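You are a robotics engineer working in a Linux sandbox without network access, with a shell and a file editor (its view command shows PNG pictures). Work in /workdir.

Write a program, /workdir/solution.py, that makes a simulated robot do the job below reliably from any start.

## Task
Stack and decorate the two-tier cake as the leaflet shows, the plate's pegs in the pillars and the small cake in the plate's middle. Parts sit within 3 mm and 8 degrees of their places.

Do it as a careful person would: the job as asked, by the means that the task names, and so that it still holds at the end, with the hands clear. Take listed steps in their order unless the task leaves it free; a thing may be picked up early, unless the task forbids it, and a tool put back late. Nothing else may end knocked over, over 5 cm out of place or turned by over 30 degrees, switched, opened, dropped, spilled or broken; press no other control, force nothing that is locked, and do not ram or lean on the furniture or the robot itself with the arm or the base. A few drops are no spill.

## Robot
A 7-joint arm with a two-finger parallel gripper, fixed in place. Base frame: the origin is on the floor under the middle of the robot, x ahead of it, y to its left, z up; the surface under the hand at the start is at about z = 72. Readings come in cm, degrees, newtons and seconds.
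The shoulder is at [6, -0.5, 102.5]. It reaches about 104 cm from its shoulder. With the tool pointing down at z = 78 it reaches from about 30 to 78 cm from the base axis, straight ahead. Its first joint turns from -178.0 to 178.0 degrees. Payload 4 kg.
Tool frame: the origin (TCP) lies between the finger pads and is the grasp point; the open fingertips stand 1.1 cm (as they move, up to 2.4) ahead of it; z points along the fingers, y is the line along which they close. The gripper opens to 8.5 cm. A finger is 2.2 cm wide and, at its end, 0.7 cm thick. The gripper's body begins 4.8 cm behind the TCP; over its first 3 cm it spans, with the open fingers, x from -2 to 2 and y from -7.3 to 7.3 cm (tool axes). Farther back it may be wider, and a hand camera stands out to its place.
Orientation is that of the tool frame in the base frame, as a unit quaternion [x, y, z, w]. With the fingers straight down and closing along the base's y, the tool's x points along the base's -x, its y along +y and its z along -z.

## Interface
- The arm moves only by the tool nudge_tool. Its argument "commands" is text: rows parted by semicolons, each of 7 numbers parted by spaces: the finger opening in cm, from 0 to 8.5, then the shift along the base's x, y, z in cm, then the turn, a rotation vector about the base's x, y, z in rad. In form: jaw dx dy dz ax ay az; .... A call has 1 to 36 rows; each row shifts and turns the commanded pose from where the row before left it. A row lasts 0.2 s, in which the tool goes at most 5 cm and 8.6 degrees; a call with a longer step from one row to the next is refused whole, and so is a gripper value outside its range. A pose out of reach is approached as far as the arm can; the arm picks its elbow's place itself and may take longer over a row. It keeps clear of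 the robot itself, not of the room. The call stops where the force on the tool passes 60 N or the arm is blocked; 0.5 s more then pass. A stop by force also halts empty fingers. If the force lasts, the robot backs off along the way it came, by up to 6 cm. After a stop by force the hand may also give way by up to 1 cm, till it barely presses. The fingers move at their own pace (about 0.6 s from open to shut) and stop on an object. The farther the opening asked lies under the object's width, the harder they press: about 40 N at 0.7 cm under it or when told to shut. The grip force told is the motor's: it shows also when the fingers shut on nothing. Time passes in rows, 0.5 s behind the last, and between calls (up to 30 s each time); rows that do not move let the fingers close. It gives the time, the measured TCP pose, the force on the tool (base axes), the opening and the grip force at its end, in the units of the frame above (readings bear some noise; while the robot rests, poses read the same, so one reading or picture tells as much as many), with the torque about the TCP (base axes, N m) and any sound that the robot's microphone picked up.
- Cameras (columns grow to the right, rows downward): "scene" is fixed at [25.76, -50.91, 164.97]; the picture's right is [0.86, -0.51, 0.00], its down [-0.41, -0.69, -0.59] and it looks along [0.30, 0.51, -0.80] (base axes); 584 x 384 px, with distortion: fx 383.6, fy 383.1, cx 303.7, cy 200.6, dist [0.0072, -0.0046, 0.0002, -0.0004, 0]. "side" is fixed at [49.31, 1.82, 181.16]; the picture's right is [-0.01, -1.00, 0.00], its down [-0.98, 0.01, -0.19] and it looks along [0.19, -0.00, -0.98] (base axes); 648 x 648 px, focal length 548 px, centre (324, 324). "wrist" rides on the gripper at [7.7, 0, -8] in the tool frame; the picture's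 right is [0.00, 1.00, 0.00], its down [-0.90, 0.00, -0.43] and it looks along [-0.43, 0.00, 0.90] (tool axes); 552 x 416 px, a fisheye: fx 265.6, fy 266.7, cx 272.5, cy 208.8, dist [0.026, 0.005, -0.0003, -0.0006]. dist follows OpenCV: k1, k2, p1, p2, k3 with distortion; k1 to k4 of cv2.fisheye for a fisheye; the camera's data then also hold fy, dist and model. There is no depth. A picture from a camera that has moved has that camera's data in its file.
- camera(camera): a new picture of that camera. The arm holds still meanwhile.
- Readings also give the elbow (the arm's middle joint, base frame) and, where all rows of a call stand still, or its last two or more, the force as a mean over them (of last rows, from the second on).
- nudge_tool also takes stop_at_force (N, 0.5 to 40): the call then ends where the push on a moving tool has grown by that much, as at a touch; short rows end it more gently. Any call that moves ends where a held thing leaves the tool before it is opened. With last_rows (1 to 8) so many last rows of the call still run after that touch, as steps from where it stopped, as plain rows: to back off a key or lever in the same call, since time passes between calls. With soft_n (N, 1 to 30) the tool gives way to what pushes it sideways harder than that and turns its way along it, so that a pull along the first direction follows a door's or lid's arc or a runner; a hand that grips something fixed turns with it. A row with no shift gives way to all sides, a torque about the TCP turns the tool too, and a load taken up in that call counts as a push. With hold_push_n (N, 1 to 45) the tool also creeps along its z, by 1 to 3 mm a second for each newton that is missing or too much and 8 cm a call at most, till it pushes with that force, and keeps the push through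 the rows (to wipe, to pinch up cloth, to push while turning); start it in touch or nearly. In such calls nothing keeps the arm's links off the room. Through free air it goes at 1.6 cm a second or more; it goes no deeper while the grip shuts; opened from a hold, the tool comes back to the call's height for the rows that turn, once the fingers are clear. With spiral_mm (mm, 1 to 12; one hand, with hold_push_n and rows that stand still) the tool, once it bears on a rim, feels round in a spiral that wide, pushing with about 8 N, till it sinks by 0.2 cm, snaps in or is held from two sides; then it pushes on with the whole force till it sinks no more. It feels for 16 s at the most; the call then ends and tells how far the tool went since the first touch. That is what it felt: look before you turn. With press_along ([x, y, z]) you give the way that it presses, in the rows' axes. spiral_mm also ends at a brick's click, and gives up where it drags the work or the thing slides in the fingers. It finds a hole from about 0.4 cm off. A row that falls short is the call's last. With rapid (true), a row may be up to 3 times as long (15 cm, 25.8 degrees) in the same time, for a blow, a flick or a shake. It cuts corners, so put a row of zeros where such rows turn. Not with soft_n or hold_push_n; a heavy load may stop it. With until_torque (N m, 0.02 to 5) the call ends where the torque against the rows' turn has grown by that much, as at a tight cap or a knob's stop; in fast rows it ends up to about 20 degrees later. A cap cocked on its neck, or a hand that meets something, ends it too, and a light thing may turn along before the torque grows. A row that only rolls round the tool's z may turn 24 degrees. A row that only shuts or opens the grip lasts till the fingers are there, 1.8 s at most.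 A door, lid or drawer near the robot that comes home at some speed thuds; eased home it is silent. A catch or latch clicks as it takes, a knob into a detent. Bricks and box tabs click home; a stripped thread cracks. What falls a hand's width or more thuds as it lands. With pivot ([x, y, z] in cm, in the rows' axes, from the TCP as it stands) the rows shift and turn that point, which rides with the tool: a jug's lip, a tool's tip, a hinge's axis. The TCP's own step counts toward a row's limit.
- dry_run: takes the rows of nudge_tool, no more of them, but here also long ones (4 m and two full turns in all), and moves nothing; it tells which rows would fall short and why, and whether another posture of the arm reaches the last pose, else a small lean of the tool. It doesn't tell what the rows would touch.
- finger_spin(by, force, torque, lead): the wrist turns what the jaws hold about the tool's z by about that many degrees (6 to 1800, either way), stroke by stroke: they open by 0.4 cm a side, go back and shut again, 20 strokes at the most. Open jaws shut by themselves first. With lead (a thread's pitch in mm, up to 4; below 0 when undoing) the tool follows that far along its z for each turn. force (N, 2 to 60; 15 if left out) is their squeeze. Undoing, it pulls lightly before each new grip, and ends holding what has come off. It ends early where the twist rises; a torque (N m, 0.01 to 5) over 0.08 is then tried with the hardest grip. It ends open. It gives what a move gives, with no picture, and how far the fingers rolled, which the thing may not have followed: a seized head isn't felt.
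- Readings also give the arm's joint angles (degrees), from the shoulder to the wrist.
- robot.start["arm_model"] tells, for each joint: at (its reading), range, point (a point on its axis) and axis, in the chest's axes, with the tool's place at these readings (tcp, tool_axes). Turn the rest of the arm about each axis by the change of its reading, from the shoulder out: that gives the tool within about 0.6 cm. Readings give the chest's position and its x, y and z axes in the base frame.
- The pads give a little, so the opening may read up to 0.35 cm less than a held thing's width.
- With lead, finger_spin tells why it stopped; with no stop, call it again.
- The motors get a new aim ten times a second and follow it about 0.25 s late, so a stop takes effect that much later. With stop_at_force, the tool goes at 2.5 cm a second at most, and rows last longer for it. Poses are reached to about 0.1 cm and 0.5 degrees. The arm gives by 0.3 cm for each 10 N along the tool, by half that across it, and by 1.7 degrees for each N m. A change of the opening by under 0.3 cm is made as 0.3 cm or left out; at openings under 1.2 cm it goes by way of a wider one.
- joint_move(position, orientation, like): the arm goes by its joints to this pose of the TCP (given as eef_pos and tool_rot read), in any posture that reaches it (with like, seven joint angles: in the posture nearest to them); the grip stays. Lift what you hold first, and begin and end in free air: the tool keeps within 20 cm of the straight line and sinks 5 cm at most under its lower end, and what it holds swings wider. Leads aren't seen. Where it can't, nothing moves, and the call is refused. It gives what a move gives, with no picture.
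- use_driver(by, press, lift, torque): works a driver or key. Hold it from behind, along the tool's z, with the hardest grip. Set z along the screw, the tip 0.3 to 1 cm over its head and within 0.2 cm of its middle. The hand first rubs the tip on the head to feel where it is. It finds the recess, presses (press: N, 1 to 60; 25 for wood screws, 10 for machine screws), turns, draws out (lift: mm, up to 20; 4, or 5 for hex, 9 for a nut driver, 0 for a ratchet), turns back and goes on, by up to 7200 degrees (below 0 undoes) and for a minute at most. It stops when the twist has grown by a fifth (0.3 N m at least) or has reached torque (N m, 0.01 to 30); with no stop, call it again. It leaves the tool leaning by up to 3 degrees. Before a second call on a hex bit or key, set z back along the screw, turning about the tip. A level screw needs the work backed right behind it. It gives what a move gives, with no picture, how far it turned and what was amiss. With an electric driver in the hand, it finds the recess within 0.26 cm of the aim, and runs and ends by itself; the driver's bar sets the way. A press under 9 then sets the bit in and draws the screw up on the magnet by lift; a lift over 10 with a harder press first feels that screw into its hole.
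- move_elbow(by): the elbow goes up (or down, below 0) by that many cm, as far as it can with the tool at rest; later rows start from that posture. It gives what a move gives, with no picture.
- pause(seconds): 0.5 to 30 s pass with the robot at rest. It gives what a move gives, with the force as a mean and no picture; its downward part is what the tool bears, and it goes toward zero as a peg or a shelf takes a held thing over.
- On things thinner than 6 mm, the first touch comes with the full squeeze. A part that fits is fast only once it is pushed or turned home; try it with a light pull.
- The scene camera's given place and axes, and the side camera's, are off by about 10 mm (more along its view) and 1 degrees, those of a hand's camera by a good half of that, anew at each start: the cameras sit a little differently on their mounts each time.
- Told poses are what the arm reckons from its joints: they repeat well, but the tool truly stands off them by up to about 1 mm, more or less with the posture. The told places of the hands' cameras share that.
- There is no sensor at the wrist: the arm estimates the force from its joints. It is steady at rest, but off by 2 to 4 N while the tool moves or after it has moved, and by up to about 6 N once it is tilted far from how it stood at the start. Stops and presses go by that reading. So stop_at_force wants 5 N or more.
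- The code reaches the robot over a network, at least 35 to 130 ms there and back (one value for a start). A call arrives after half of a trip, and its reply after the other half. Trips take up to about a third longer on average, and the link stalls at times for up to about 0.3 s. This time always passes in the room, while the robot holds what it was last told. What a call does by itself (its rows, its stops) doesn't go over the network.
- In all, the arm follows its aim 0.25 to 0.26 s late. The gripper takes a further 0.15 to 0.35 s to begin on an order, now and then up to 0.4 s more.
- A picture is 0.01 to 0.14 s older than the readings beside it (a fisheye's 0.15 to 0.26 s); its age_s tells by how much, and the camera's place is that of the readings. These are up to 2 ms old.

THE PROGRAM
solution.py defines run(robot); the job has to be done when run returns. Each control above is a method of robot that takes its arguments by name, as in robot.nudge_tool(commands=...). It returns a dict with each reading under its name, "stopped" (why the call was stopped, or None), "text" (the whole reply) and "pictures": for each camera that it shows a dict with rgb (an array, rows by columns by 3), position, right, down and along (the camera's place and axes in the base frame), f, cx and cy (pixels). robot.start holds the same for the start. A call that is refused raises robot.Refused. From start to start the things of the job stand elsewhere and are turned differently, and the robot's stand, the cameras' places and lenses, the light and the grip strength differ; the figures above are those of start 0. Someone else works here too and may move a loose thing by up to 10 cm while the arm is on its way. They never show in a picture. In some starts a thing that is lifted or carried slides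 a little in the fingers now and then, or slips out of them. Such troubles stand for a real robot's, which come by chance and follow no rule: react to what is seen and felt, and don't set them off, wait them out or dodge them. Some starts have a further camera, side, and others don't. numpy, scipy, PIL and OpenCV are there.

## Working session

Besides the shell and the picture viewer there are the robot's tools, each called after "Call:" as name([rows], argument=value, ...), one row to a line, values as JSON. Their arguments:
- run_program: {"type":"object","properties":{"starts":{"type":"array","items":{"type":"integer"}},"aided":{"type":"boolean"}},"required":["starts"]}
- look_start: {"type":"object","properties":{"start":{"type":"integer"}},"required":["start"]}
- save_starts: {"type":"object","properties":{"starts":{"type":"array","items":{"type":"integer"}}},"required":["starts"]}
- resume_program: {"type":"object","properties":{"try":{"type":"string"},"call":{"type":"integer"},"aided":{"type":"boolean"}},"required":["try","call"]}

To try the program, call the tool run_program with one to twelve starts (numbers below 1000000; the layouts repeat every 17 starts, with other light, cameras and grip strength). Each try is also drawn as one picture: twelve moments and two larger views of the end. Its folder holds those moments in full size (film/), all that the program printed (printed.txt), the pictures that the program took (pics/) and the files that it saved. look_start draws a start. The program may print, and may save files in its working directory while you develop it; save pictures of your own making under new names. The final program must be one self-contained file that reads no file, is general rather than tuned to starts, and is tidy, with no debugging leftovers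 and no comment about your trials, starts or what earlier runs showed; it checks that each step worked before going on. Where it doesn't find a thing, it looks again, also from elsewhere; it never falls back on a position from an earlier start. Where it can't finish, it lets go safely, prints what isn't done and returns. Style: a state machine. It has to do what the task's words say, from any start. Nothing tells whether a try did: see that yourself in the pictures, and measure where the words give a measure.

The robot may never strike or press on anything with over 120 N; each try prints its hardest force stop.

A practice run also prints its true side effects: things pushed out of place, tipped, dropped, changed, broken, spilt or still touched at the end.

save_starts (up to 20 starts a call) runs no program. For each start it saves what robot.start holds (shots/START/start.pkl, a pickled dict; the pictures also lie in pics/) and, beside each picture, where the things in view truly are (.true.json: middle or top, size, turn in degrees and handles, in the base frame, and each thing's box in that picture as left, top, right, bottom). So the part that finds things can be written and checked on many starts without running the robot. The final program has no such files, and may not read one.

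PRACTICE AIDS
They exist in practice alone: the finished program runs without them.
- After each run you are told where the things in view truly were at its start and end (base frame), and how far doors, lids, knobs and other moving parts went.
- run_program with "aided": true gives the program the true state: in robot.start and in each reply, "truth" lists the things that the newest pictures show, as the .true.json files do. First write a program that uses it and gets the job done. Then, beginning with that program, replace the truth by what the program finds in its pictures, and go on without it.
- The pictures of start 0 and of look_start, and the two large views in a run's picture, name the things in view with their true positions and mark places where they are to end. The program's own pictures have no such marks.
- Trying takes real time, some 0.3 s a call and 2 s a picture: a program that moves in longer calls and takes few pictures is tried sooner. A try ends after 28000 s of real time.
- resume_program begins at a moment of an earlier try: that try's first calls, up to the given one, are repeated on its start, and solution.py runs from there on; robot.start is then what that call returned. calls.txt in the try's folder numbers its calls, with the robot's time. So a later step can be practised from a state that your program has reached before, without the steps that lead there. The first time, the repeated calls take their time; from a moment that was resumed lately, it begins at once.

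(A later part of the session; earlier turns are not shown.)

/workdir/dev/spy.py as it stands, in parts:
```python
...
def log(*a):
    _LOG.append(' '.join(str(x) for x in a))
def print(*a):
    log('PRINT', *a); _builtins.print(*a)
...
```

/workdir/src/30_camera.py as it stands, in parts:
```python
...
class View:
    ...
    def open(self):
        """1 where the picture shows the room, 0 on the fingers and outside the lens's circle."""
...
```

```bash
cd /workdir && cat src/70_pincher.py src/90_job.py
```

```text
@dataclass
class Grip:
    """A way to pinch a part across its axis; the camera is on the side of the part's top."""
    height: float           # where on the axis
    slant: float            # degrees by which the fingers point down the axis
    width: float
    cost: float = 0.0
    aside: float = 0.0      # how far the pinched spot lies from the pads' middle, towards the camera

    def pose(self, turn):
        R = axes(heading(turn, self.slant), heading(turn, self.slant - 90))
        return Pose(self.height * UP - R @ [self.aside, 0, fingertip(self.width) - 1.1], R)

    def bite(self, pose):
        """How far inside the pads' rim the pinched spot lies, with the tool at a pose in the part's frame."""
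        x, _, z = pose.inverse()(self.height * UP)
        return min(fingertip(self.width) - z, PAD_HALF_WIDTH - abs(x))


GRIPS = {
    PILLAR: [Grip(4.8, 0, 1.76), Grip(5.5, 0, 1.76), Grip(4.1, 0, 1.76, 0.4), Grip(5.4, -7, 1.76, 0.3),
             Grip(4.8, 12, 1.76, 0.1), Grip(4.6, 30, 1.76, 1.0), Grip(2.3, 0, 2.3, 1.2), Grip(0.9, 0, 1.0, 1.5),
             Grip(7.4, 0, 2.3, 1.5, -0.7)] + [Grip(7.4, slant, 2.3, 1.2) for slant in (-10, 0, 30, 60, 90)],
    ROSE: [Grip(3.4, slant, 3.57, abs(slant - 100) / 50) for slant in (15, 30, 50, 70, 90, 100, 110)],
    WREATH: [Grip(0.8, slant, 5.6, (90 - slant) / 40, -(90 - slant) / 60) for slant in (90, 80, 70, 60)],
    HEART: [Grip(6.25, slant, 4.2, (slant / 40) ** 2, float(np.clip((slant + 6) / 30, -0.55, 0.55)))
            for slant in (-18, -6, 5, 15, 30, 50)] + [Grip(2.2, slant, 1.6, 1.5) for slant in (-25, -6, 15)],
}
PRESS = {PILLAR: 0.8, ROSE: 0.8, WREATH: 0.6, HEART: 0.8}


def raised(tool, gaps, normal, floor):
    """The tool slid in the plane between its fingers till they stand above a floor at these openings."""
    balls = np.vstack([finger_balls(gap) for gap in gaps])
    lowest = (tool(balls[:, :3]) @ normal - balls[:, 3]).min()
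    way = normal - tool.y * (tool.y @ normal)
    return tool.moved(way * max(floor - lowest, 0) / max(way @ normal, 0.2))


def backed(tool, distance):
    return tool.moved(-distance * tool.z)


@dataclass
class Pick:
    """A planned pick: the grip, the tool in the part's frame and the opening to come with."""
    grip: Grip
    pose: Pose
    opening: float
    cost: float


class Pincher(Handler):
    """Handles the rose, the pillars, the wreath and the heart."""
    APPROACH = 7.0
    PROBES = (0, 0, 0.25, -0.25, 0, 0.45, -0.45)    # how far ahead of its place the heart is tried, one after the other

    def __init__(self, arm, scene, eyes):
        super().__init__(arm, scene, eyes)
        self.grip = self.reference = None   # how the part is pinched; the view in which its hold was measured
        self.probes = 0                     # how often the heart has been tried on the cake

    def _tool_for(self, part, pick):
        tool = part.pose * pick.pose
        floor = self.scene.floor_under(tool([0, 0, fingertip(pick.grip.width)]))
        return raised(tool, [pick.grip.width, pick.opening], UP, floor + 0.12)

    def _seat_costs(self, part, hold, width, seats):
        """The tracks (hover, seat, retreat) that put a part held so at each seat, and their costs."""
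        tools = [seat * hold.inverse() for seat in seats]
        tracks = [[tool.moved(4 * UP - 2 * level(tool.z)), tool, backed(tool, 2.5), backed(tool, 6)] for tool in tools]
        edge_on = np.array([abs(seat.x[0]) for seat in seats]) * (part.kind is HEART)
        return tracks, self.arm.rate(tracks, self.scene.solids(part), hand_balls(width + 1.2), 0.05, 0.6) + edge_on

    def plan(self, part, to_place):
        """The best pick of a part, or None; with to_place, one from which it can be put in its place."""
        kind, picks = part.kind, []
        turns = azimuth_of(-UP @ part.pose.R) + np.arange(0, 360, 10)
        if kind is WREATH:
            turns = range(18, 360, 36)
        elif kind is HEART:
            turns = (90, -90) if part.pose.z[2] > 0.8 else turns[:1]
        for grip in GRIPS[kind]:
            pose, placing = grip.pose(0), 0.0
            if to_place:
                pose = raised(pose, [grip.width], UP, 0.3 if kind is WREATH else SPIGOT + 0.4)
                hold = (upright((0, 0, 0), turns[0]) * pose).inverse()
                placing = self._seat_costs(part, hold, grip.width, self.scene.seats(kind))[1].min()
            picks += [Pick(grip, upright((0, 0, 0), turn) * pose, grip.width + slack, grip.cost + placing + 0.4 * (slack < 1))
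                      for turn in turns for slack in (1.5, 0.8)
                      if np.isfinite(placing) and (part.pose.R @ heading(turn, grip.slant))[2] < 0.1]
        best = None
        for opening in {pick.opening for pick in picks}:
            group = [pick for pick in picks if pick.opening == opening]
            costs = self._pick_costs(part, group, hand_balls(opening))
            for index in cheapest(costs, 1):
                if best is None or costs[index] < best.cost:
                    best = group[index]
                    best.cost = costs[index]
        return best

    def _pick_costs(self, part, picks, balls):
        """The fingers may brush loose pillars aside, but nothing else; a pick that failed is not readily repeated."""
        scene = self.scene
        yielding = [other for other in scene.loose(PILLAR) if other is not part and other.pose.z[2] < 0.8]
        solids = scene.things(part, *yielding) + [lambda points, solid=solid: 0.4 + 0.5 * solid(points)
                                                  for other in yielding for solid in PILLAR.solids(other.pose)]
        tools = [self._tool_for(part, pick) for pick in picks]
        tracks = [[backed(tool, self.APPROACH), backed(tool, 2), backed(tool, 1), tool, tool.moved(4 * UP)] for tool in tools]
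        costs = self.arm.rate(tracks, solids, balls, 0.05, 0.7)
        for index, (pick, tool) in enumerate(zip(picks, tools)):
            bite = pick.grip.bite(part.pose.inverse() * tool)
            costs[index] += pick.cost + 3 * abs(tool.y[2]) + 3 * self._repeats(tool, 0.6)
            costs[index] += 4 * max(0.8 - bite, 0) ** 2 if bite > 0.1 else np.inf
        return np.where(hand_clearance(scene.room(), tools, balls) > 0.05, costs, np.inf)

    def easiest(self, parts):
        return min(parts, key=lambda part: getattr(self.plan(part, True), 'cost', np.inf)) if parts[1:] else parts[0]

    def take(self, part, to_place):
        arm, scene = self.arm, self.scene
        views = self.eyes.locate(part)
        pick = to_place and self.plan(part, True) or self.plan(part, False)
        if pick is None:
            raise Setback(f'the {part.kind.name} cannot be reached')
        arm.set_jaw(pick.opening)
        tool = self._tool_for(part, pick)
        arm.travel([backed(tool, self.APPROACH), tool, tool.moved(4 * UP)], scene.solids())
        self._confirm_still_there(part, views)
        tool = self._tool_for(part, pick)
        self.tried.append(tool)
        arm.line(backed(tool, 3.5), 10)
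        if arm.creep([backed(tool, left) for left in (1.2, 0.4, 0)], (0, 0, fingertip(pick.grip.width)), 2, 9) > 0.3:
            raise Setback(f'the fingers met something beside the {part.kind.name}')
        if not arm.pinch(pick.grip.width, PRESS[part.kind]):
            arm.set_jaw(pick.opening)
            raise Setback(f'the fingers missed the {part.kind.name}')
        self.grip = pick.grip
        self._holding(part, arm.pose.inverse() * part.pose)
        arm.way_out = tool.moved(6 * UP)
        arm.line(tool.moved(3 * UP), 4)
        arm.line(arm.way_out, 10)

    def measure(self):
        """Show the held part against the bare board and fit it there."""
        arm, kind = self.arm, self.scene.held.kind
        tools = [Pose(R=R) for turn in (0, 60, -60)
                 for R in (spin(UP, turn) @ arm.pose.R, axes(heading(turn, 70), heading(turn)))]
        points = self.hold(np.vstack([circle(radius, z, 4) for radius, *ends in kind.drums for z in ends]))
        view = self.eyes.look_from(*self.eyes.show_over_board(tools, points))
        if not arm.grips():
            raise Setback(f'the {kind.name} has slipped out')
        best = self._fit_hold(view)
        if best is None:
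            raise Setback(f'the {kind.name} is not seen between the fingers')
        self._holding(self.scene.held, best)
        self.reference = view

    def _fit_hold(self, view):
        """The hold that a view confirms, the nearer to the expected one the better; None if there is none."""
        kind, best, best_merit = self.scene.held.kind, None, 0.5
        leeway = np.array({ROSE: [0.4, 0.08, 0.4, 2, 10, 15], WREATH: [0.4, 0.08, 0.4, 2, 10, 5],
                           HEART: [0.4, 0.2, 0.4, 5, 10, 5], PILLAR: [0.4, 0.08, 0.4, 2, 10, 0.001]}[kind])
        twists = {ROSE: [spin(UP, 24), spin(UP, -24)], HEART: [spin(EY, 10), spin(EY, -10)]}.get(kind, [])
        pinched = self.grip.height * UP
        for tilt, slide in itertools.product((0, 15, -15, 30, -30, 50, -50), (0, 0.8, -0.8)):
            for twist in (np.eye(3), *twists):
                guess = self.hold.turned(spin(EY, tilt), self.hold(pinched))
                guess = view.tool * guess.moved(slide * guess.z) * Pose().turned(twist, pinched)
                frame = axes(guess.z, np.cross(view.tool.y, guess.z))
                pose, shares = fit(kind, guess, [view], leeway, frame, (14, 9, 5, 3, 2.5))
                hold = view.tool.inverse() * pose
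                merit = shares[0] - min(angle_between(hold.z, self.hold.z) / 100, 0.15)
                if merit > best_merit:
                    best, best_merit = hold, merit
            if best_merit > 0.72:
                break
        return best

    def _has_shifted(self, view, pixels):
        return drift(self.scene.held.kind, self.hold, self.reference, view) > pixels

    def put(self):
        """Put the held part in its place; False if the arm cannot get there with this hold."""
        arm, scene, eyes, part = self.arm, self.scene, self.eyes, self.scene.held
        if part.kind is HEART and self.probes:
            eyes.measure_top_tier()
        tracks, costs = self._seat_costs(part, self.hold, arm.gap, scene.seats(part.kind))
        if not cheapest(costs, 1):
            return False
        index = arm.travel_to_best(tracks, costs, scene.solids())
        view = eyes.look()
        if scene.base_of(part.kind) is scene.large and not eyes.confirms_large_cake(view):
            if not eyes.confirms_large_cake(eyes.look_at(scene.large.top, 20, ignore=scene.parts)):
                raise Setback('the large cake is not where it was')
            arm.travel(tracks[index], scene.solids())
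            view = eyes.look()
        if self._has_shifted(view, 2.5):
            raise Setback(f'the {part.kind.name} has slid in the fingers')
        seat = scene.seats(part.kind)[index]
        tool = seat * self.hold.inverse()
        arm.way_out = tool.moved((1.7 if part.kind is WREATH else 3.5) * UP)
        arm.line(arm.way_out, 6)
        if part.kind is WREATH:
            left = arm.lower(tool, self.hold.p, (1.2, 0.6, 0.1))
        elif part.kind is HEART:
            left = arm.lower(self._enter_hole(tool), self.hold.p, (0.7, 0.1))
        else:
            left = arm.lower(tool, self.hold.p, (3.0, 2.6, 2.2, 1.5, 0.8, 0.1))
            if 0.25 < left < SPIGOT - 0.5 and not self._has_shifted(eyes.look(), 4):
                left = arm.lower(tool, self.hold.p, (left / 2, 0.1), force=12)      # the spigot is in, but rubs
        if self._has_shifted(eyes.look(), 7) or left > 0.3:
            raise Setback(f'the {part.kind.name} does not go in')
        part.pose, part.placed, self.resting = seat, True, True
        return True

    def _enter_hole(self, tool):
        """Put the heart's tip a little way in; a tip that misses presses the soft cake, and the wreath on it, down."""
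        arm = self.arm
        goal = tool.moved(self.PROBES[self.probes % len(self.PROBES)] * np.cross(tool.y, UP))
        self.probes += 1
        arm.lower(goal, self.hold.p, (3.0, 2.6, 2.2))
        before = self.eyes.look()
        left = arm.lower(goal, self.hold.p, (1.7, 1.35))
        if sinking(self.scene.placed(WREATH)[0].pose, before, self.eyes.look()) > 0.22 or left > 0.25:
            raise Setback('the heart misses its hole')
        return goal

    def park(self):
        """Lay the held part on a free spot of the board."""
        arm, scene, part = self.arm, self.scene, self.scene.held
        for drop in (0.15, 0.7, 1.4):
            rests = [part.kind.resting((middle + drop) * UP, 0, tilt) * upright((0, 0, 0), roll)
                     for tilt, middle, _ in part.kind.rests
                     for roll in range(0, 360 if tilt else 1, 180 if part.kind is HEART else 30)]
            rests = sorted(rests, key=lambda rest: (rest * self.hold.inverse()).z[2])[:2]
            seats = [upright(spot, yaw) * rest for spot in scene.free_spots() for yaw in range(0, 360, 30) for rest in rests]
            tracks, costs = self._seat_costs(part, self.hold, arm.gap, seats)
            if cheapest(costs, 1):
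                break
        index = arm.travel_to_best(tracks, costs, scene.solids())
        arm.line(tracks[index][1].moved(UP), 6)
        arm.lower(tracks[index][1], self.hold.p, (0.4, 0), 0.8)
        part.pose, self.resting = seats[index].moved(-drop * UP), True

    def let_go(self):
        arm = self.arm
        arm.way_out = backed(arm.pose, 6)
        arm.set_jaw(self.grip.width + 1.2)
        self.forget()
        arm.rest()
        arm.line(backed(arm.pose, 2.5), 4)
        arm.line(arm.way_out, 10)


# ---------------------------------------------------------------------- the job

class Job:
    """The state machine: each state does its work and gives the next state, or None at the end."""
    ORDER = (ROSE, PILLAR, PLATE, SMALL, WREATH, HEART)
    PATIENCE = 15       # setbacks without progress after which the job is given up
    MOST_STEPS = 300

    def __init__(self, robot):
        self.robot = robot
        self.arm, self.scene = Arm(robot), Scene()
        self.eyes = Eyes(self.arm, self.scene)
        tools = self.arm, self.scene, self.eyes
        self.handlers = {**dict.fromkeys(self.ORDER, Pincher(*tools)), PLATE: PlateTongs(*tools), SMALL: CakeFork(*tools)}
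        self.part, self.to_place = None, True       # the part at hand, and whether it goes to its place or aside
        self.centred = True                         # nothing has touched the small cake since it was centred
        self.setbacks = self.attempts = 0

    @property
    def handler(self):
        return self.handlers[self.part.kind]

    def missing(self):
        """The kinds of parts that are not all placed, in the leaflet's order."""
        return [kind for kind in self.ORDER if len(self.scene.placed(kind)) < self.scene.WANTED[kind]]

    def run(self):
        state = self.survey
        for step in itertools.count():
            if step > self.MOST_STEPS or self.setbacks >= self.PATIENCE:
                state = self.finish
            try:
                state = state()
            except (Setback, self.robot.Refused) as trouble:
                print(f'Setback: {trouble}.')
                self.setbacks += 1
                state = self.recover
            if state is None:
                return

    def survey(self):
        """Look over the table, a second time from other places if a part is not found."""
        self.eyes.survey()
        if len(self.scene.parts) <= sum(self.scene.WANTED.values()):
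            self.eyes.survey()
        return self.choose

    def choose(self):
        """Choose the next part by the leaflet, or one that is in its way."""
        if not self.centred and self.setbacks < 4:
            return self.centre
        if not self.missing():
            return self.finish
        kind = self.missing()[0]
        if not self.scene.loose(kind):
            return self.search
        part = self.handlers[kind].easiest(self.scene.loose(kind))
        blockers = self.handlers[kind].blockers(part)
        self.part, self.to_place = (blockers[0], False) if blockers else (part, True)
        return self.take

    def search(self):
        """Look on the tower for a part that is not seen on the table; the small cake need only be centred there."""
        kind = self.missing()[0]
        pose = self.eyes.find_on_tower(kind)
        if pose is None:
            raise Setback(f'no {kind.name} is seen')
        self.scene.parts.append(Part(kind, pose, kind is SMALL))
        self.centred &= kind is not SMALL
        return self.choose

    def take(self):
        self.attempts = 0
        self.handler.take(self.part, self.to_place)
        return self.measure

    def measure(self):
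        """Find how the part sits in the hand."""
        self.attempts += 1
        self.handler.measure()
        return self.put if self.to_place else self.park

    def put(self):
        self.centred &= not self.scene.placed(PLATE)
        return self.release if self.handler.put() else self.park

    def park(self):
        """Lay the part aside, to take it anew later."""
        self.setbacks += self.to_place
        self.handler.park()
        return self.release

    def release(self):
        self.handler.let_go()
        return self.check if self.part.placed else self.survey

    def check(self):
        if not self.handler.check(self.part):
            print(f'Setback: the {self.part.kind.name} does not sit in its place.')
            self.setbacks += 3
            return self.choose
        self.setbacks = 0
        return self.survey if self.part.kind is SMALL else self.choose

    def centre(self):
        self.handlers[SMALL].centre()
        self.centred = True
        return self.choose

    def recover(self):
        """Get the hand into free air; then go on with the part if it is still held, else look again."""
        if self.scene.held and self.handler.resting:
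            return self.release
        self.arm.withdraw()
        if self.scene.held:
            if self.handler.holds():
                return self.measure if self.attempts < self.handler.ATTEMPTS else self.park
            self.handler.forget()
        return self.survey

    def finish(self):
        """Set down what may still be held, get the hand clear and tell what is left undone."""
        for step in (self.arm.withdraw, self._set_down, self._lower_and_open, self._stand_clear):
            try:
                step()
            except (Setback, self.robot.Refused) as trouble:
                print(f'Setback: {trouble}.')
        left = [kind.name for kind in self.missing()] + ['centring the small cake'] * (not self.centred)
        print('Not done: ' + ', '.join(left) + '.' if left else 'The cake is stacked and decorated.')

    def _set_down(self):
        if self.scene.held:
            if not self.handler.resting:
                self.handler.park()
            self.handler.let_go()

    def _lower_and_open(self):
        if self.scene.held:
            if not self.handler.resting:
                self.arm.feel(self.arm.aim.moved(-30 * UP), 2.5, 6)
            self.arm.set_jaw(self.arm.gap + 1.5)
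            self.handler.forget()

    def _stand_clear(self):
        if self.scene.large:
            self.eyes.look_at(self.scene.large.top + 14 * UP, 22)


def run(robot):
    Job(robot).run()
```

```bash
cd /workdir && cat src/74_plate.py src/78_fork.py
```

```text
class PlateTongs(Handler):
    """Handles the plate: one finger goes under its rim and one over it."""
    ATTEMPTS = 2
    OPENING, THICKNESS = 1.4, 0.5
    RADIUS, REACH = 6.8, 6.05       # from the plate's middle to its rim, and to the fingertips that hold it
    # How far the lower fingertip is past the rim, how far over the board, and the tool's pitch.
    FROM_BOARD = ((-3, 6, 32), (-1.2, 1.5, 32), (-1.2, 0, 32), (1.6, 0, 32), (1.6, 2, 24), (1.6, 5, 15), (1.6, 10, 0))
    FROM_PILLARS = ((-5, 2, 0), (-1.2, 1.5, 0), (-1.2, -0.2, 0), (0.75, -0.2, 0), (0.75, 1, 0), (0.75, 2, 0), (0.75, 4, 0))

    def __init__(self, arm, scene, eyes):
        super().__init__(arm, scene, eyes)
        self.way_back = None    # the poses by which the plate was lifted off the board, from the last to the first
        self.lifted = None      # the level tool pose in which its last pick ended
        self.yaw = None         # how it was turned when it was last laid down; its pegs don't show on the board

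    @staticmethod
    def _lies_low(plate):
        return plate.pose.p[2] < BOARD_TOP + 3

    def _track(self, plate, azimuth, roll):
        way, steps = heading(azimuth), self.FROM_BOARD if self._lies_low(plate) else self.FROM_PILLARS
        rim = plate.pose(PEG * UP) - self.RADIUS * way
        rim[2] += (plate.pose.z @ way) * self.RADIUS - 0.24
        rim[2] = max(rim[2], self.scene.floor_under(rim + 1.2 * way) + 0.76)
        lower_tip = np.array([0, 0, fingertip(self.OPENING)])
        return [Pose(rim + past * way + over * UP + self.OPENING / 2 * heading(azimuth, pitch - 90),
                     axes(heading(azimuth, pitch), roll * heading(azimuth + 90))) * Pose(-lower_tip)
                for past, over, pitch in steps]

    def _nominal_hold(self, lifted, yaw):
        """The hold of a plate that is turned so, with the tool level."""
        middle = lifted([0, 0, fingertip(self.THICKNESS) + self.REACH])
        return lifted.inverse() * upright(middle - (PEG + self.THICKNESS / 2) * UP, yaw)

    def _seat_costs(self, part, hold):
        """The tracks (hover, seat, retreat) that put the plate on the pillars, and their costs."""
        tools = [seat * hold.inverse() for seat in self.scene.seats(PLATE)]
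        tracks = [[tool.moved(3 * UP), tool, tool.moved(-4 * unit(level(tool.z))), tool.moved(-8 * unit(level(tool.z)))]
                  for tool in tools]
        return tracks, self.arm.rate(tracks, self.scene.solids(part), hand_balls(self.THICKNESS), 0.22, 0.8)

    def _prospect(self, part, track):
        """The mean cost of going on from a pick to the pillars, for the turns that the plate may have, and that way."""
        yaws = [self.yaw] if self.yaw is not None else azimuth_of(track[-1].z) + np.array([-22, 0, 22])
        prospects, ways = [], []
        for yaw in yaws:
            ends, costs = self._seat_costs(part, self._nominal_hold(track[-1], yaw))
            whole = [track + level_way(track[-1], end[0], 0, long_way, 7) + end for end in ends for long_way in (0, 1)]
            costs = self.arm.strain(whole, self.scene.solids())[0] + np.repeat(costs, 2)
            prospects.append(min(8, costs.min()))
            ways.append(whole[costs.argmin()] if costs.min() < 8 else track)
        return np.mean(prospects), ways[np.argmin(prospects)]

    def _pushing_cost(self, part, azimuth):
        """The fingers shove the plate a little; if something stops it, it gets too deep between them."""
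        if not self._lies_low(part):
            return 0.0
        scene, pushed = self.scene, [part.pose.moved(far * heading(azimuth)) for far in (0, 0.7, 1.4)]
        room = hand_clearance(scene.things(part), pushed, PLATE.balls(Pose()))
        edge = overhang(scene.board, pushed[-1].p) - max(overhang(scene.board, part.pose.p), -5.5)
        return 3 * (room[1:] < min(room[0], 0.2)).sum() + np.clip(edge, 0, 1)

    def take(self, part, to_place):
        arm, scene = self.arm, self.scene
        views = self.eyes.locate(part)
        ways = list(itertools.product(range(0, 360, 10), (1, -1)))
        tracks = [self._track(part, *way) for way in ways]
        costs = arm.rate(tracks, scene.things(part), hand_balls(self.OPENING), 0.3, 1.5)
        for index in np.flatnonzero(np.isfinite(costs)):
            costs[index] += self._pushing_cost(part, ways[index][0]) + 2 * self._repeats(tracks[index][0], 4)
            prospect, tracks[index] = self._prospect(part, tracks[index])
            costs[index] += prospect
        arm.set_jaw(self.OPENING)
        way = ways[arm.travel_to_best(tracks, costs, scene.solids())]
        self._confirm_still_there(part, views)
        over, near, low, deep, *lifts = self._track(part, *way)
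        self.tried.append(over)
        self.yaw, self.lifted = None, lifts[-1]
        if self._lies_low(part):
            self.way_back = lifts[::-1] + [deep]
        tip = (0, 0, fingertip(self.OPENING))
        arm.line(near, 8)
        arm.lower(low, tip, (0.8, 0.3, 0), 0.8)
        arm.line(arm.aim.moved(deep.p - low.p), 1.5)
        arm.set_jaw(0)
        if not self.holds():
            arm.set_jaw(self.OPENING)
            arm.line(low, 3)
            raise Setback('the fingers missed the plate')
        self._holding(part, self._nominal_hold(self.lifted, 0))
        arm.way_out = self.lifted
        for pose, speed in zip(lifts, (2, 2.5, 4)):
            arm.line(pose, speed)

    def _fit_discs(self, view, holds, least):
        """The poses of the plate near these holds that the outline of its disc confirms, the likeliest first."""
        leeway = np.array([0.3, 0.15, 0.05, 3, 0.001, 3])
        fits = [fit(DISC, view.tool * hold, [view], leeway, view.tool.R, (9, 6, 4, 2.5)) for hold in holds]
        merits = np.array([shares[0] - 0.015 * number for number, (_, shares) in enumerate(fits)])
        return [fits[number][0] for number in np.argsort(-merits) if fits[number][1][0] > least]

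    def _tipped(self, hold, angle):
        """A hold with the plate's far side lifted by an angle, as it is when the pads have less of its rim."""
        side = np.sign(hold.z[1])
        return hold.turned(spin(EX, -side * angle), fingertip(self.THICKNESS) * UP).moved(0.033 * max(angle, 0) * UP)

    @staticmethod
    def _fit_pegs(view, discs):
        """One of the discs, turned so that its pegs cover what shows beside it against the board; None if in doubt."""
        covered = np.max([silhouette(view, DISC, disc) for disc in discs], axis=0)
        evidence = (1 - cv2.dilate(covered, np.ones((3, 3), np.uint8))) * view.open * (1 - 2 * view.shading(is_green))
        turns = np.tile(np.arange(90), len(discs))
        poses = [disc * upright((0, 0, 0), turn) for disc in discs for turn in range(90)]
        scores = np.array([(silhouette(view, PLATE, pose) * evidence).sum() for pose in poses])
        best = scores.argmax()
        if scores[best] < max(scores[np.abs(wrap(turns - turns[best], 90)) > 8].max(), 0) + 35:
            return None
        return fit(PLATE, poses[best], [view], np.array([0.3, 0.2, 0.1, 3, 3, 2]), view.tool.R, (4, 3, 2.5))[0]

    def measure(self):
        """Let the plate hang over the bare board, where its pegs show, and fit it there."""
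        arm, scene = self.arm, self.scene
        azimuth = azimuth_of(np.cross(arm.pose.x, UP) * np.sign(arm.pose.y[2]))
        tools = [Pose(R=axes(heading(azimuth + turn, pitch), spin(UP, turn) @ arm.pose.x))
                 for turn in (0, 40, -40, 80, -80) for pitch in (70, 50)]
        poses, costs = self.eyes.show_over_board(tools, self.hold(circle(5, 0, 8)), (11, 14))
        tracks = [[pose] for pose in poses]
        costs = costs + arm.rate(tracks, scene.solids(), arm.balls(), 1.5, 3)
        if arm.glide_to_best(tracks, costs, scene.solids()) is None:
            raise Setback('the plate cannot be shown to the camera')
        view = self.eyes.look()
        if not arm.grips():
            raise Setback('the plate has slipped out')
        level_hold = self._nominal_hold(self.lifted, 0)
        level_hold = level_hold.moved((self.hold.p - level_hold.p)[0] * EX)
        discs = self._fit_discs(view, [self._tipped(level_hold, angle) for angle in (0, 3, -3, 6, -6, 9)], 0.88)
        pose = self._fit_pegs(view, discs) if discs else None
        if pose is None:
            raise Setback('the plate and its pegs are not seen between the fingers')
        self._holding(scene.held, view.tool.inverse() * pose)

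    def put(self):
        arm, scene, eyes, part = self.arm, self.scene, self.eyes, self.scene.held
        index = arm.glide_to_best(*self._seat_costs(part, self.hold), scene.solids())
        if index is None:
            return False
        discs = self._fit_discs(eyes.look(), [self.hold], 0.45)
        if not discs or abs((arm.pose.inverse() * discs[0])(UP)[0] - self.hold(UP)[0]) > 0.22:
            raise Setback('the plate has slid in the fingers')
        seat = scene.seats(PLATE)[index]
        tool = seat * self.hold.inverse()
        arm.way_out = tool.moved(3 * UP)
        arm.line(tool.moved(2.2 * UP), 3)
        left = arm.lower(tool, self.hold.p, (1.7, 1.2, 0.6, 0.05))
        discs = self._fit_discs(eyes.look(), [self._tipped(self.hold, angle) for angle in (0, 6, -6, 12, -12)], 0.45)
        if left > 0.3 or not discs or discs[0].p[2] > seat.p[2] + 0.75:
            raise Setback('the pegs do not go into the pillars')
        part.pose, part.placed, self.resting = seat, True, True
        return True

    def park(self):
        """Lay the plate back where it was taken from the board."""
        arm, part = self.arm, self.scene.held
        back = [pose * upright((0, 0, 0), 0 if pose.y[2] * self.lifted.y[2] > 0 else 180) for pose in self.way_back]
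        if arm.glide_to_best([back], [0.0], self.scene.solids()) is None:
            raise Setback('the plate cannot be laid down')
        hanging = arm.pose * self.hold
        self.yaw = azimuth_of(hanging.x)
        for pose, speed in zip(back[1:], (4, 2.5, 2)):
            arm.line(pose, speed)
        part.pose, self.resting = upright(level(hanging.p) + BOARD_TOP * UP, self.yaw), True

    def let_go(self):
        arm = self.arm
        away = -unit(level(arm.pose.z))
        arm.way_out = arm.pose.moved(8 * away + UP)
        arm.set_jaw(self.OPENING)
        self.forget()
        arm.rest()
        arm.line(arm.pose.moved(2.5 * away), 2.5)
        arm.line(arm.way_out, 8)


class CakeFork(Handler):
    """Handles the small cake, which is soft and a little wider than the open jaws.

    The open fingers, pointing down, push it like a fork and slide up to its widest place when a holder stops it.
    Where they stick, they squeeze it lightly and move on while it recovers.
    """
    HEIGHT = 3.6                            # of the TCP over the cake's foot
    TOUCH, DEEP = 3.15, 0.5                 # from the TCP to the cake's axis
    STOP = 6.5                              # from a holder to the axis of the cake that touches it
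    SQUEEZE = (8.2, 7.9)
    PLAY = 0.05                             # how far the plate yields to a push
    PUSH_GAP, PUSH_REACH = 3.0, 5.55        # the opening for a small push, and from the TCP to the cake's axis then

    def _tool(self, foot, azimuth, behind, lean=0):
        return Pose(foot + self.HEIGHT * UP - behind * heading(azimuth),
                    axes(heading(azimuth, 90 + lean), heading(azimuth)))

    def _see(self, part):
        """Follow the cake by the hole in its top; gives how far ahead of the TCP its axis is."""
        offset = hole_offset(self.eyes.look(), part.pose, 3.0)
        if offset is None:
            raise Setback('the small cake is not seen between the fingers')
        part.pose = part.pose.moved(offset)
        return (part.pose.p - self.arm.pose.p) @ self.arm.pose.x

    def _lane(self, part):
        """The best way to push the cake to a holder: the tool's track and the loose parts on it."""
        scene, lanes, hand, cake = self.scene, [], hand_balls(JAW_OPEN), SMALL.solids(part.pose)
        foot = level(part.middle) + BOARD_TOP * UP
        others = [other for other in scene.parts if not other.placed and other is not part]
        entries = list(itertools.product((0, 7, -7, 14, -14, 28, -28), (5.0, 4.3), (0, 12, 24, 32)))
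        for holder in scene.holders:
            azimuth = azimuth_of(holder.pose.p - foot)
            stop = holder.pose.p - self.STOP * heading(azimuth)
            touch, end = self._tool(stop, azimuth, self.TOUCH), self._tool(stop, azimuth, self.DEEP)
            starts = [self._tool(foot, azimuth + turn, behind, lean) for turn, behind, lean in entries]
            tracks = [[backed(start, back) for back in (7, 3, 1.5, 0)] + [touch, end.moved(1.5 * end.x), backed(end, 8)]
                      for start in starts]
            fixed = scene.things(part, holder, *others)
            costs = self.arm.rate(tracks, scene.room() + fixed, hand, 0.1, 1.2)
            for index in np.flatnonzero(np.isfinite(costs)):
                (turn, behind, lean), beside = entries[index], hand_clearance(cake, tracks[index][:4], hand).min()
                costs[index] += (abs(turn) + lean) / 15 + 5 - behind + 2 * self._repeats(starts[index], 3)
                costs[index] += 5 * max(0.3 - beside, 0) if beside > -0.1 else np.inf
            for index in cheapest(costs, 1):
                swept = [starts[index].towards(touch, share) for share in np.linspace(0, 1, 16)] + [end]
                cakes = [Pose(point) for point in np.linspace(foot, stop, 16)[1:]]

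                def room(solids):
                    return min(hand_clearance(solids, swept, hand).min(),
                               hand_clearance(solids, cakes, SMALL.balls(Pose())).min())

                if room(fixed) > 0:
                    blockers = [other for other in others if room(other.kind.solids(other.pose)) < 0.4]
                    lever = abs(np.cross(stop - scene.large.pose.p, end.x)[2])  # with which the push turns the board
                    cost = costs[index] + (norm(stop - foot) + lever) / 15 + 3 * len(blockers)
                    lanes.append((cost, tracks[index], blockers))
        if not lanes:
            raise Setback('the small cake cannot be pushed to a holder')
        return min(lanes, key=lambda lane: lane[0])[1:]

    def blockers(self, part):
        return self._lane(part)[1]

    def _stroke(self, shift):
        """Squeeze the cake, then open the fingers and move them at once."""
        for opening in (*self.SQUEEZE, 7.6):
            self.arm.set_jaw(opening)
        self.arm.rows([(JAW_OPEN, shift, np.zeros(3))])

    def take(self, part, to_place):
        arm, scene = self.arm, self.scene
        views = self.eyes.locate(part)
        track, blockers = self._lane(part)
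        if blockers:
            raise Setback('something lies in the way of the small cake')
        arm.set_jaw(JAW_OPEN)
        arm.travel(track, scene.solids())
        self._confirm_still_there(part, views)
        start, touch = track[3:5]
        way, stop = touch.x, level(touch(self.TOUCH * EX)) + BOARD_TOP * UP
        self.tried.append(start)
        arm.line(backed(start, 3.5), 8)
        if arm.feel(start, 2.5, 8):
            raise Setback('the hand met something beside the small cake')
        arm.line(touch, 3)
        part.pose = Pose(stop)
        self._get_round(part, stop, way)
        for opening in self.SQUEEZE:
            arm.set_jaw(opening)
        scene.move_board(way * max((part.pose.p - stop) @ way, 0))
        self.resting, arm.way_out = False, arm.pose.moved(6 * UP)
        arm.line(arm.pose.moved(3 * UP), 2.5)
        arm.line(arm.way_out, 6)

    def _get_round(self, part, stop, way):
        """Work the fingers up to the middle of the cake that stands against a holder."""
        arm = self.arm
        arm.way_out = arm.pose.moved(7 * UP - 2 * way)
        ahead = self._see(part)
        self._holding(part, arm.pose.inverse() * part.pose)
        self.resting, arm.way_out = True, None
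        for _ in range(14):
            slid = (part.pose.p - stop) @ way
            if ahead < self.DEEP + 0.15 or slid > 2:
                break
            step = min(0.7, ahead - self.DEEP + 0.1) * way + (part.pose.p - arm.pose.p) @ arm.pose.y * arm.pose.y / 2
            if slid > 0.4:
                self._stroke(step)
            else:
                arm.line(arm.aim.moved(step), 1.3)
            ahead = self._see(part)
        arm.line(arm.aim.moved(-0.5 * way), 1.3)
        if self._see(part) > self.DEEP + 0.6:
            raise Setback('the fingers do not get round the small cake')
        self._holding(part, arm.pose.inverse() * part.pose)

    def holds(self):
        self.arm.rest()
        return self.arm.squeeze > 1 or hole_offset(self.eyes.look(), self.arm.pose * self.hold, 0.8) is not None

    def measure(self):
        if not self.holds():
            raise Setback('the small cake has slipped out')
        part = self.scene.held
        part.pose = self.arm.pose * self.hold
        self._see(part)
        self._holding(part, self.arm.pose.inverse() * part.pose)

    def _set_down(self, feet):
        """Carry the cake to the easiest of some places and lower it there; False if none can be reached."""
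        arm, scene, part = self.arm, self.scene, self.scene.held
        tools = [Pose(foot - R @ self.hold.p, R) for foot in feet
                 for R in (axes(-UP, heading(azimuth)) for azimuth in range(0, 360, 15))]
        tracks = [[tool.moved(3 * UP), tool, tool.moved(-6 * tool.x)] for tool in tools]
        costs = arm.rate(tracks, scene.solids(part), hand_balls(JAW_OPEN), 0.5, 1.5)
        index = arm.glide_to_best(tracks, costs + [norm(arm.pose.turn_to(tool)) for tool in tools], scene.solids())
        if index is None:
            return False
        foot = tools[index](self.hold.p)
        self.measure()
        arm.line(Pose(foot - tools[index].R @ self.hold.p - 0.1 * UP, tools[index].R), 1.5)
        part.pose, self.resting, arm.way_out = Pose(foot), True, None
        return True

    def put(self):
        self.scene.held.placed = self._set_down([self.scene.seats(SMALL)[0].p])
        return self.scene.held.placed

    def park(self):
        if not self._set_down(self.scene.free_spots(4)):
            raise Setback('the small cake cannot be set down')

    def let_go(self):
        arm, part = self.arm, self.scene.held
        home = self.scene.seats(SMALL)[0].p if part.placed else part.pose.p - 1.5 * arm.pose.x
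        way = unit(level(arm.pose.x))
        arm.set_jaw(JAW_OPEN)
        for _ in range(10):
            try:
                if self._see(part) > self.TOUCH:
                    break
            except Setback:
                break
            arm.line(arm.aim.moved(np.clip((home - part.pose.p) @ way + 0.5, 0, 3) * way), 1.5)
            self._stroke(-3 * way)
        else:
            raise Setback('the fingers do not come off the small cake')
        self.forget()
        arm.way_out = arm.aim.moved(-2 * way + 4 * UP)
        arm.line(arm.way_out.moved(-4 * UP), 3)
        arm.line(arm.way_out, 8)

    def check(self, part):
        try:
            self.eyes.measure_top_tier()
        except Setback:
            part.placed = False
            raise
        return True

    def centre(self):
        """Push the cake, with all that is on it, till it stands in the middle of the plate."""
        part, further = self.scene.placed(SMALL)[0], 0.0
        miss = self.eyes.measure_top_tier()
        for _ in range(6):
            if norm(miss) < (0.17 if self.scene.placed(HEART) else 0.11):
                return
            way = unit(miss)
            goal = part.pose.p + miss + self.PLAY * way
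            self._push(goal + further * way, azimuth_of(way))
            miss = self.eyes.measure_top_tier()
            further = np.clip(further + 0.7 * (goal - part.pose.p) @ way, -0.2, 0.3)
        if norm(miss) > 0.2:
            raise Setback('the small cake is not in the middle of the plate')

    def _push(self, goal, azimuth):
        """Push the cake to a place with the sides of the fingertips."""
        arm, solids, way = self.arm, self.scene.solids(), heading(azimuth)
        cake = self.scene.placed(SMALL)[0]
        back = (norm(goal - cake.pose.p) + 1) * way
        tip = goal + 2.2 * UP - (self.PUSH_REACH - PAD_HALF_WIDTH) * way
        tools = [Pose(tip - R @ [side * PAD_HALF_WIDTH, 0, fingertip(self.PUSH_GAP)], R) for side in (1, -1)
                 for R in (axes(heading(azimuth, dip), side * way) for dip in (85, 70))]
        tracks = [[tool.moved(5 * UP - 2 * way - back), tool.moved(-back), tool] for tool in tools]
        arm.set_jaw(self.PUSH_GAP)
        costs = arm.rate(tracks, self.scene.solids(cake), hand_balls(self.PUSH_GAP), 0.5, 1.5)
        over, start, end = tracks[arm.travel_to_best(tracks, costs, solids)]
        arm.line(start, 6)
        arm.creep([end.moved(-0.4 * way), end], (0, 0, fingertip(self.PUSH_GAP)), 1, 12)
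        arm.line(start, 3)
        arm.line(over, 8)
        self.scene.move_top_tier(goal - cake.pose.p)
```

```bash
cd /workdir && cat dev/spy.py dev/hooks.py dev/lg.sh dev/sb.sh dev/res.sh; ls runs | tail -20
```

```text
# ---- development recorder
import pickle as _pickle, traceback as _traceback, time as _time, builtins as _builtins
np.set_printoptions(precision=2, suppress=True, linewidth=200)
_LOG = []
def log(*a):
    _LOG.append(' '.join(str(x) for x in a))
def print(*a):
    log('PRINT', *a); _builtins.print(*a)
def _pack(reply):
    r = {k: v for k, v in reply.items() if k not in ('text', 'pictures')}
    r['pictures'] = {n: {**p, 'rgb': cv2.imencode('.png', p['rgb'])[1]} for n, p in (reply.get('pictures') or {}).items()}
    return r
class _Spy:
    def __init__(s, robot):
        s._r = robot; s.start = robot.start; s.Refused = robot.Refused
        s.trace = [('start', {}, _pack(robot.start))]; s.truth = robot.start.get('truth'); s.npic = 0; s.notes = []
    def __getattr__(s, name):
        def call(**kw):
            if len(s.trace) > 4000: raise RuntimeError('call budget')
            try:
                reply = getattr(s._r, name)(**kw)
            except s.Refused as e:
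                s.trace.append((name, kw, str(e))); log(f'  #{len(s.trace)-1} {name} REFUSED {e}'); raise
            s.trace.append((name, kw, _pack(reply)))
            n = len(s.trace) - 1
            if name == 'camera':
                s.truth = reply.get('truth'); log(f'  #{n} camera {s.npic}'); s.npic += 1
            elif name != 'pause':
                log(f'  #{n} {name[:5]} t={reply["t"]} p={reply["eef_pos"]} gap={reply["finger_gap"]}/{reply["gripper_force"]} F={reply["contact_force"]}', reply['stopped'] or '')
            return reply
        return call
_run = run
def run(robot):
    spy = _SPY[0] = _Spy(robot); t0 = _time.process_time()
    try:
        _run(spy)
    except Exception:
        log(_traceback.format_exc()); _builtins.print(_traceback.format_exc()[-600:])
    finally:
        log('cpu', _time.process_time() - t0, 'calls', len(spy.trace), 'pics', spy.npic)
        open('log.txt', 'w').write('\n'.join(_LOG) + '\n')
        _pickle.dump(spy.trace, open('trace.pkl', 'wb')); _pickle.dump(spy.notes, open('notes.pkl', 'wb'))


# ---- development hooks
_TN = {'pillar': 'cake pillar', 'heart': 'heart topper', 'rose': 'sugar rose', 'wreath': 'sugar wreath', 'small cake': 'small iced cake', 'separator plate': 'separator plate', 'large cake': 'large iced cake'}
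_SPY = [None]
def _err(kind, pose):
    T = [t for t in (_SPY[0].truth or []) if t['name'] == _TN.get(kind.name)]
    m = kind.middle(pose); s = f'at {m} tilt {angle_between(pose.z, UP):.0f}'
    if T:
        t = min(T, key=lambda t: norm(t['centre'] - m)); s += f" err {m - t['centre']} true tilt {t['tilt']} yaw {t['yaw']}"
    return s
def _hook(cls, name, after=None, before=None):
    if not hasattr(cls, name): return
    f = getattr(cls, name)
    def g(self, *a, **k):
        if before: before(self, *a, **k)
        r = f(self, *a, **k)
        if after: after(self, r, *a, **k)
        return r
    setattr(cls, name, g)
_fit = fit; _QUIET = [0]; _FITS = []
def fit(kind, guess, views, *a, **k):
    pose, shares = _fit(kind, guess, views, *a, **k)
    if not _QUIET[0] and kind is not HOLDER:
        kind is DISC or log(f'@   fit {kind.name} pics {[getattr(v, "n", None) for v in views]} shares {shares} moved {kind.middle(pose) - kind.middle(guess)} turn {np.degrees(norm(guess.turn_to(pose))):.1f}', _err(kind, pose))
        _SPY[0].notes.append(('fit', kind.name, [v.n for v in views], (guess.p, guess.R), (pose.p, pose.R), shares))
    return pose, shares
_laid_flat = laid_flat
def laid_flat(kind, pose, views):
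    _QUIET[0] += 1; p = _laid_flat(kind, pose, views); _QUIET[0] -= 1; p is pose and log('@     NOT flat', _err(kind, p)); return p
_dot_offsets = dot_offsets
def dot_offsets(view, points, within, *a):
    o = _dot_offsets(view, points, within, *a); a or log(f'@   dots pic {view.n} z {points[0][2]:.1f}', str(o[:, :2].round(2).tolist()).replace('[nan, nan]', '-')); return o
_calibrate = calibrate
def calibrate(camera, views, top):
    t = _calibrate(camera, views, top); c = camera.correction
    _SPY[0].notes.append(('cal', c.p, c.R)); log('@ calibrated', c.p, np.degrees(Pose().turn_to(c)), _err(LARGE, t.moved(-LARGE_HEIGHT * UP)), 'yaw %.1f z %.2f' % (azimuth_of(t.x), t.p[2])); return t
_hook(Camera, 'look', after=lambda s, v: setattr(v, 'n', _SPY[0].npic - 1))
_hook(Search, 'find', before=lambda s, k: _QUIET.__setitem__(0, 1), after=lambda s, r, k: (_QUIET.__setitem__(0, 0), log('@   found', k.name, r and _err(k, r))))
for _n in ('survey', 'search', 'take', 'measure', 'put', 'park', 'release', 'check', 'centre', 'recover', 'finish'):
    _hook(Job, _n, before=lambda s, _n=_n: log('@ ==', _n, s.part and s.part.kind.name, s.part and s.part.middle, f'call {len(_SPY[0].trace)} pic {_SPY[0].npic}'))
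_hook(Pincher, 'plan', after=lambda s, r, p, seats: log('@   plan', p.kind.name, p.middle, bool(seats), r and (r.grip.height, r.grip.slant, r.opening, round(r.cost, 2))))
_CR = []
_hook(Arm, 'creep', before=lambda s, goals, point, *a: _CR.__setitem__(slice(None), [list(goals), point, []]), after=lambda s, r, *a: log('@   creep left %.2f' % r, ' '.join(_CR[2]), s.force, s.stopped and s.stopped[:30]))
_hook(Arm, 'glide_to_best', after=lambda s, r, t, c, *a: log('@   glide', r, r is not None and round(c[r], 2), s.pose.p, 'z', s.pose.z, 'x', s.pose.x, 'q', np.degrees(s.q).round()))
_hook(CakeFork, '_see', after=lambda s, r, p, *a: log('@   see ahead %.2f gap %.2f/%.1f' % (r, s.arm.gap, s.arm.squeeze), s.arm.force, _err(SMALL, p.pose)))
_hook(Handler, '_holding', after=lambda s, r, p, h: log('@   hold', p.kind.name, h(p.kind.height / 2 * UP), 'z', h.z, 'x', h.x, _err(p.kind, s.arm.pose * h), 'my yaw %.1f' % azimuth_of((s.arm.pose * h).x)))
_drift = drift
def drift(*a):
    r = _drift(*a); log('@   drift %.1f' % r); return r
def _at_stop(s, r, view, px):
    if px == 7: log('@   in hand', _err(s.scene.held.kind, s.arm.pose * s.hold), 'seat', s.scene.seats(s.scene.held.kind)[0].p)
_hook(Pincher, '_has_shifted', after=_at_stop)
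_hook(Pincher, '_fit_hold', before=lambda s, v: _QUIET.__setitem__(0, 1), after=lambda s, r, v: (_QUIET.__setitem__(0, 0), r and fit(s.scene.held.kind, v.tool * r, [v], np.full(6, 1e-4), reaches=(2.5,))))
_hook(Arm, 'pinch', after=lambda s, r, *a: (r or s.robot.camera(camera='wrist'), log('@   pinch', r, s.gap, s.squeeze, s.pose.p, s.force, r or _SPY[0].npic - 1)))
_hook(Arm, 'feel', after=lambda s, r, goal, *a, **k: _CR and _CR[0] and _CR[2].append('(%d,%d,%d)' % tuple(np.round(100 * (s.pose(_CR[1]) - _CR[0].pop(0)(_CR[1]))))))
_setback = Setback.__init__
Setback.__init__ = lambda s, *a: (_setback(s, *a), log('@ SETBACK', *a))[0]

def _snap(job):
    sc = job.scene; n = sum(not isinstance(t[2], str) for t in _SPY[0].trace) - 1 + _BASE[0]
    _SPY[0].notes.append(('state', n, (sc.board.p, sc.board.R), [(p.kind.name, p.pose.p, p.pose.R, p.placed) for p in sc.parts], (job.eyes.camera.correction.p, job.eyes.camera.correction.R), job.eyes.camera.gain, job.centred))
    log('@ == choose at', n)
_BASE = [0]
_hook(Job, 'choose', before=_snap)
_hook(Eyes, 'measure_top_tier', after=lambda s, r: log('@   top tier miss', r[:2], _err(SMALL, s.scene.placed(SMALL)[0].pose), [(w.pose.p - s.scene.placed(SMALL)[0].pose.p)[:2] for w in s.scene.placed(WREATH)]))
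_hook(CakeFork, '_push', before=lambda s, g, a: log('@   push to', g, round(a)))
_hook(CakeFork, '_stroke', before=lambda s, g: log('@   stroke', round(norm(g), 2)))
_hook(PlateTongs, '_fit_discs', after=lambda s, r, v, *a: log('@   disc', v.n, len(r), r and _err(PLATE, r[0]), r and (v.tool.inverse() * r[0])(UP) - s.hold(UP)))
_hook(Eyes, 'find_on_tower', before=lambda s, k: _QUIET.__setitem__(0, 1), after=lambda s, r, k: (_QUIET.__setitem__(0, 0), log('@   on tower', k.name, r and _err(k, r))))
_sinking = sinking
def sinking(*a):
    r = _sinking(*a); log('@   sinking %.2f' % r, [(t['name'][:5], t['centre']) for t in _SPY[0].truth or [] if t['name'] in ('sugar wreath', 'heart topper')]); return r
#!/bin/sh
# usage: lg.sh run [from-pattern] [lines] [grep -v pattern]
sed -n "/${2:-calibrated}/,\$p" /workdir/runs/$1/log.txt | grep -v '^  #\|found\|^    \|^  File\|^PRINT' | grep -v "${4:-XXXX}" | sed 's/np.float64//; s/the commanded pose.*//; s/true tilt/T/; s/separator //; s/small cake/small/; s/\[ */[/g; s/ *\]/]/g; s/  */ /g' | cut -c3-170 | head -${3:-200}
#!/bin/sh
# usage: sb.sh run pattern before [after] [max]
sh /workdir/dev/lg.sh $1 calibrated 5000 | grep -B${3:-4} -A${4:-0} -m${5:-9} "SETBACK.*$2"
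#!/bin/sh
# usage: res.sh run call
cd /workdir && echo "_resume('$1', $2)" > /tmp/res_args.py && sh dev/build.sh dev/resume.py /tmp/res_args.py
036_start10
036_start11
036_start7
036_start8
036_start9
037_start7
038_start7
039_start0
039_start12
039_start13
039_start15
039_start16
039_start9
040_start12
040_start34
040_start39
040_start41
040_start47
040_start9
041_start47
```

```bash
cd /workdir && for r in runs/03[3-9]_* runs/04*; do [ -f $r/log.txt ] && echo "$r: $(sed -n '/== take heart/,$p' $r/log.txt | grep 'drift\|sinking\|SETBACK' | sed 's/@ *//; s/\[(.*//' | tr '\n' ';' | cut -c1-200)"; done; du -sh runs; df -h /workdir | tail -1
```

```text
runs/033_start4: SETBACK the fingers missed the heart;SETBACK the fingers missed the heart;drift 0.0;drift 0.0;
runs/034_start0: 
runs/034_start1: drift 0.0;drift 0.0;
runs/034_start2: drift 0.0;drift 0.0;
runs/034_start3: drift 0.0;drift 0.0;drift 0.0;SETBACK the heart does not go in;drift 0.0;drift 0.0;
runs/034_start5: drift 0.0;drift 0.0;
runs/034_start6: drift 0.0;drift 0.0;SETBACK the heart has slipped out;drift 0.0;drift 0.0;
runs/035_start0: 
runs/035_start7: 
runs/035_start8: 
runs/035_start9: 
runs/036_start0: 
runs/036_start10: drift 0.0;drift 0.0;
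runs/036_start11: drift 0.0;drift 0.0;
runs/036_start7: drift 0.0;drift 1.4;drift 3.6;SETBACK the heart is not seen in its place;drift 0.0;drift 0.0;SETBACK the heart is not seen in its place;drift 0.0;drift 0.0;drift 7.0;SETBACK the heart has slid in the 
runs/036_start8: drift 0.0;drift 0.0;
runs/036_start9: drift 0.0;drift 0.0;drift 0.0;SETBACK the heart is not seen in its place;SETBACK no heart is seen;SETBACK no heart is seen;SETBACK no heart is seen;SETBACK no heart is seen;SETBACK no heart is seen;SE
runs/037_start7: drift 1.0;drift 0.0;sinking 0.20 ;drift 0.0;sinking 0.60 ;drift 0.0;sinking -0.00 ;drift 0.0;SETBACK the heart does not go in;SETBACK the heart is not seen between the fingers;SETBACK the heart is not
runs/038_start7: SETBACK the fingers met something beside the heart;drift 0.0;sinking 0.20 ;SETBACK the heart misses its hole;drift 0.0;sinking 0.35 ;SETBACK the heart misses its hole;drift 1.0;sinking 0.45 ;SETBACK t
runs/039_start0: drift 0.0;sinking -0.10 ;drift 0.0;
runs/039_start12: SETBACK the hand met something beside the small cake;SETBACK the hand met something beside the small cake;SETBACK the hand met something beside the small cake;SETBACK the hand met something beside the
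runs/039_start13: drift 0.0;sinking 0.05 ;drift 0.0;
runs/039_start15: drift 2.2;sinking 0.50 ;SETBACK the heart misses its hole;drift 0.0;sinking 0.05 ;drift 0.0;
runs/039_start16: SETBACK the small cake is not seen on the plate;drift 0.0;drift 0.0;drift 0.0;sinking -0.10 ;drift 0.0;
runs/039_start9: 
runs/040_start12: drift 0.0;drift 0.0;drift 0.0;sinking 0.15 ;drift 0.0;
runs/040_start34: 
runs/040_start39: drift 0.0;sinking -0.00 ;drift 0.0;
runs/040_start41: drift 0.0;sinking -0.10 ;drift 0.0;
runs/040_start47: 
runs/040_start9: drift 0.0;sinking -0.05 ;drift 0.0;
runs/041_start47: drift 2.2;sinking 0.55 ;SETBACK the heart misses its hole;drift 0.0;sinking 0.05 ;drift 3.2;SETBACK the heart does not go in;drift 2.2;sinking 0.20 ;SETBACK the heart misses its hole;drift 0.0;sinking
4.6G	runs
/dev/vda        252G  6.6G   75G   9% /
```

```bash
cd /workdir && python3 - <<'E'
import glob,re,collections
C=collections.defaultdict(list)
for f in sorted(glob.glob('runs/03[4-9]_*/log.txt')+glob.glob('runs/04*/log.txt')):
    kind=None;first=False;L=open(f).read().split('\n');pend=None
    for l in L:
        m=re.match(r'@ == (\w+) (\w+)',l)
        if m:
            if pend is not None and m.group(1) in('release','recover'):
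                C[kind].append((pend,m.group(1)=='release'));pend=None
            if m.group(1)=='put': kind=m.group(2);first=True;pend=None
        m=re.match(r'@   drift (\S+)',l)
        if m and first: pend=float(m.group(1));first=False
for k,v in C.items(): print(k,sorted(collections.Counter(v).items()))
E
```

```text
rose [((0.0, False), 5), ((0.0, True), 28), ((8.0, False), 1), ((12.0, False), 1)]
pillar [((0.0, False), 14), ((0.0, True), 101), ((1.0, False), 2), ((1.0, True), 8), ((1.4, True), 1), ((2.0, True), 2), ((3.0, False), 2), ((4.0, False), 2), ((6.0, False), 1), ((6.1, False), 1), ((7.1, False), 1), ((11.0, False), 1)]
wreath [((0.0, True), 19)]
heart [((0.0, False), 4), ((0.0, True), 23), ((1.0, False), 2), ((1.0, True), 1), ((2.2, False), 3), ((7.0, False), 1)]
```

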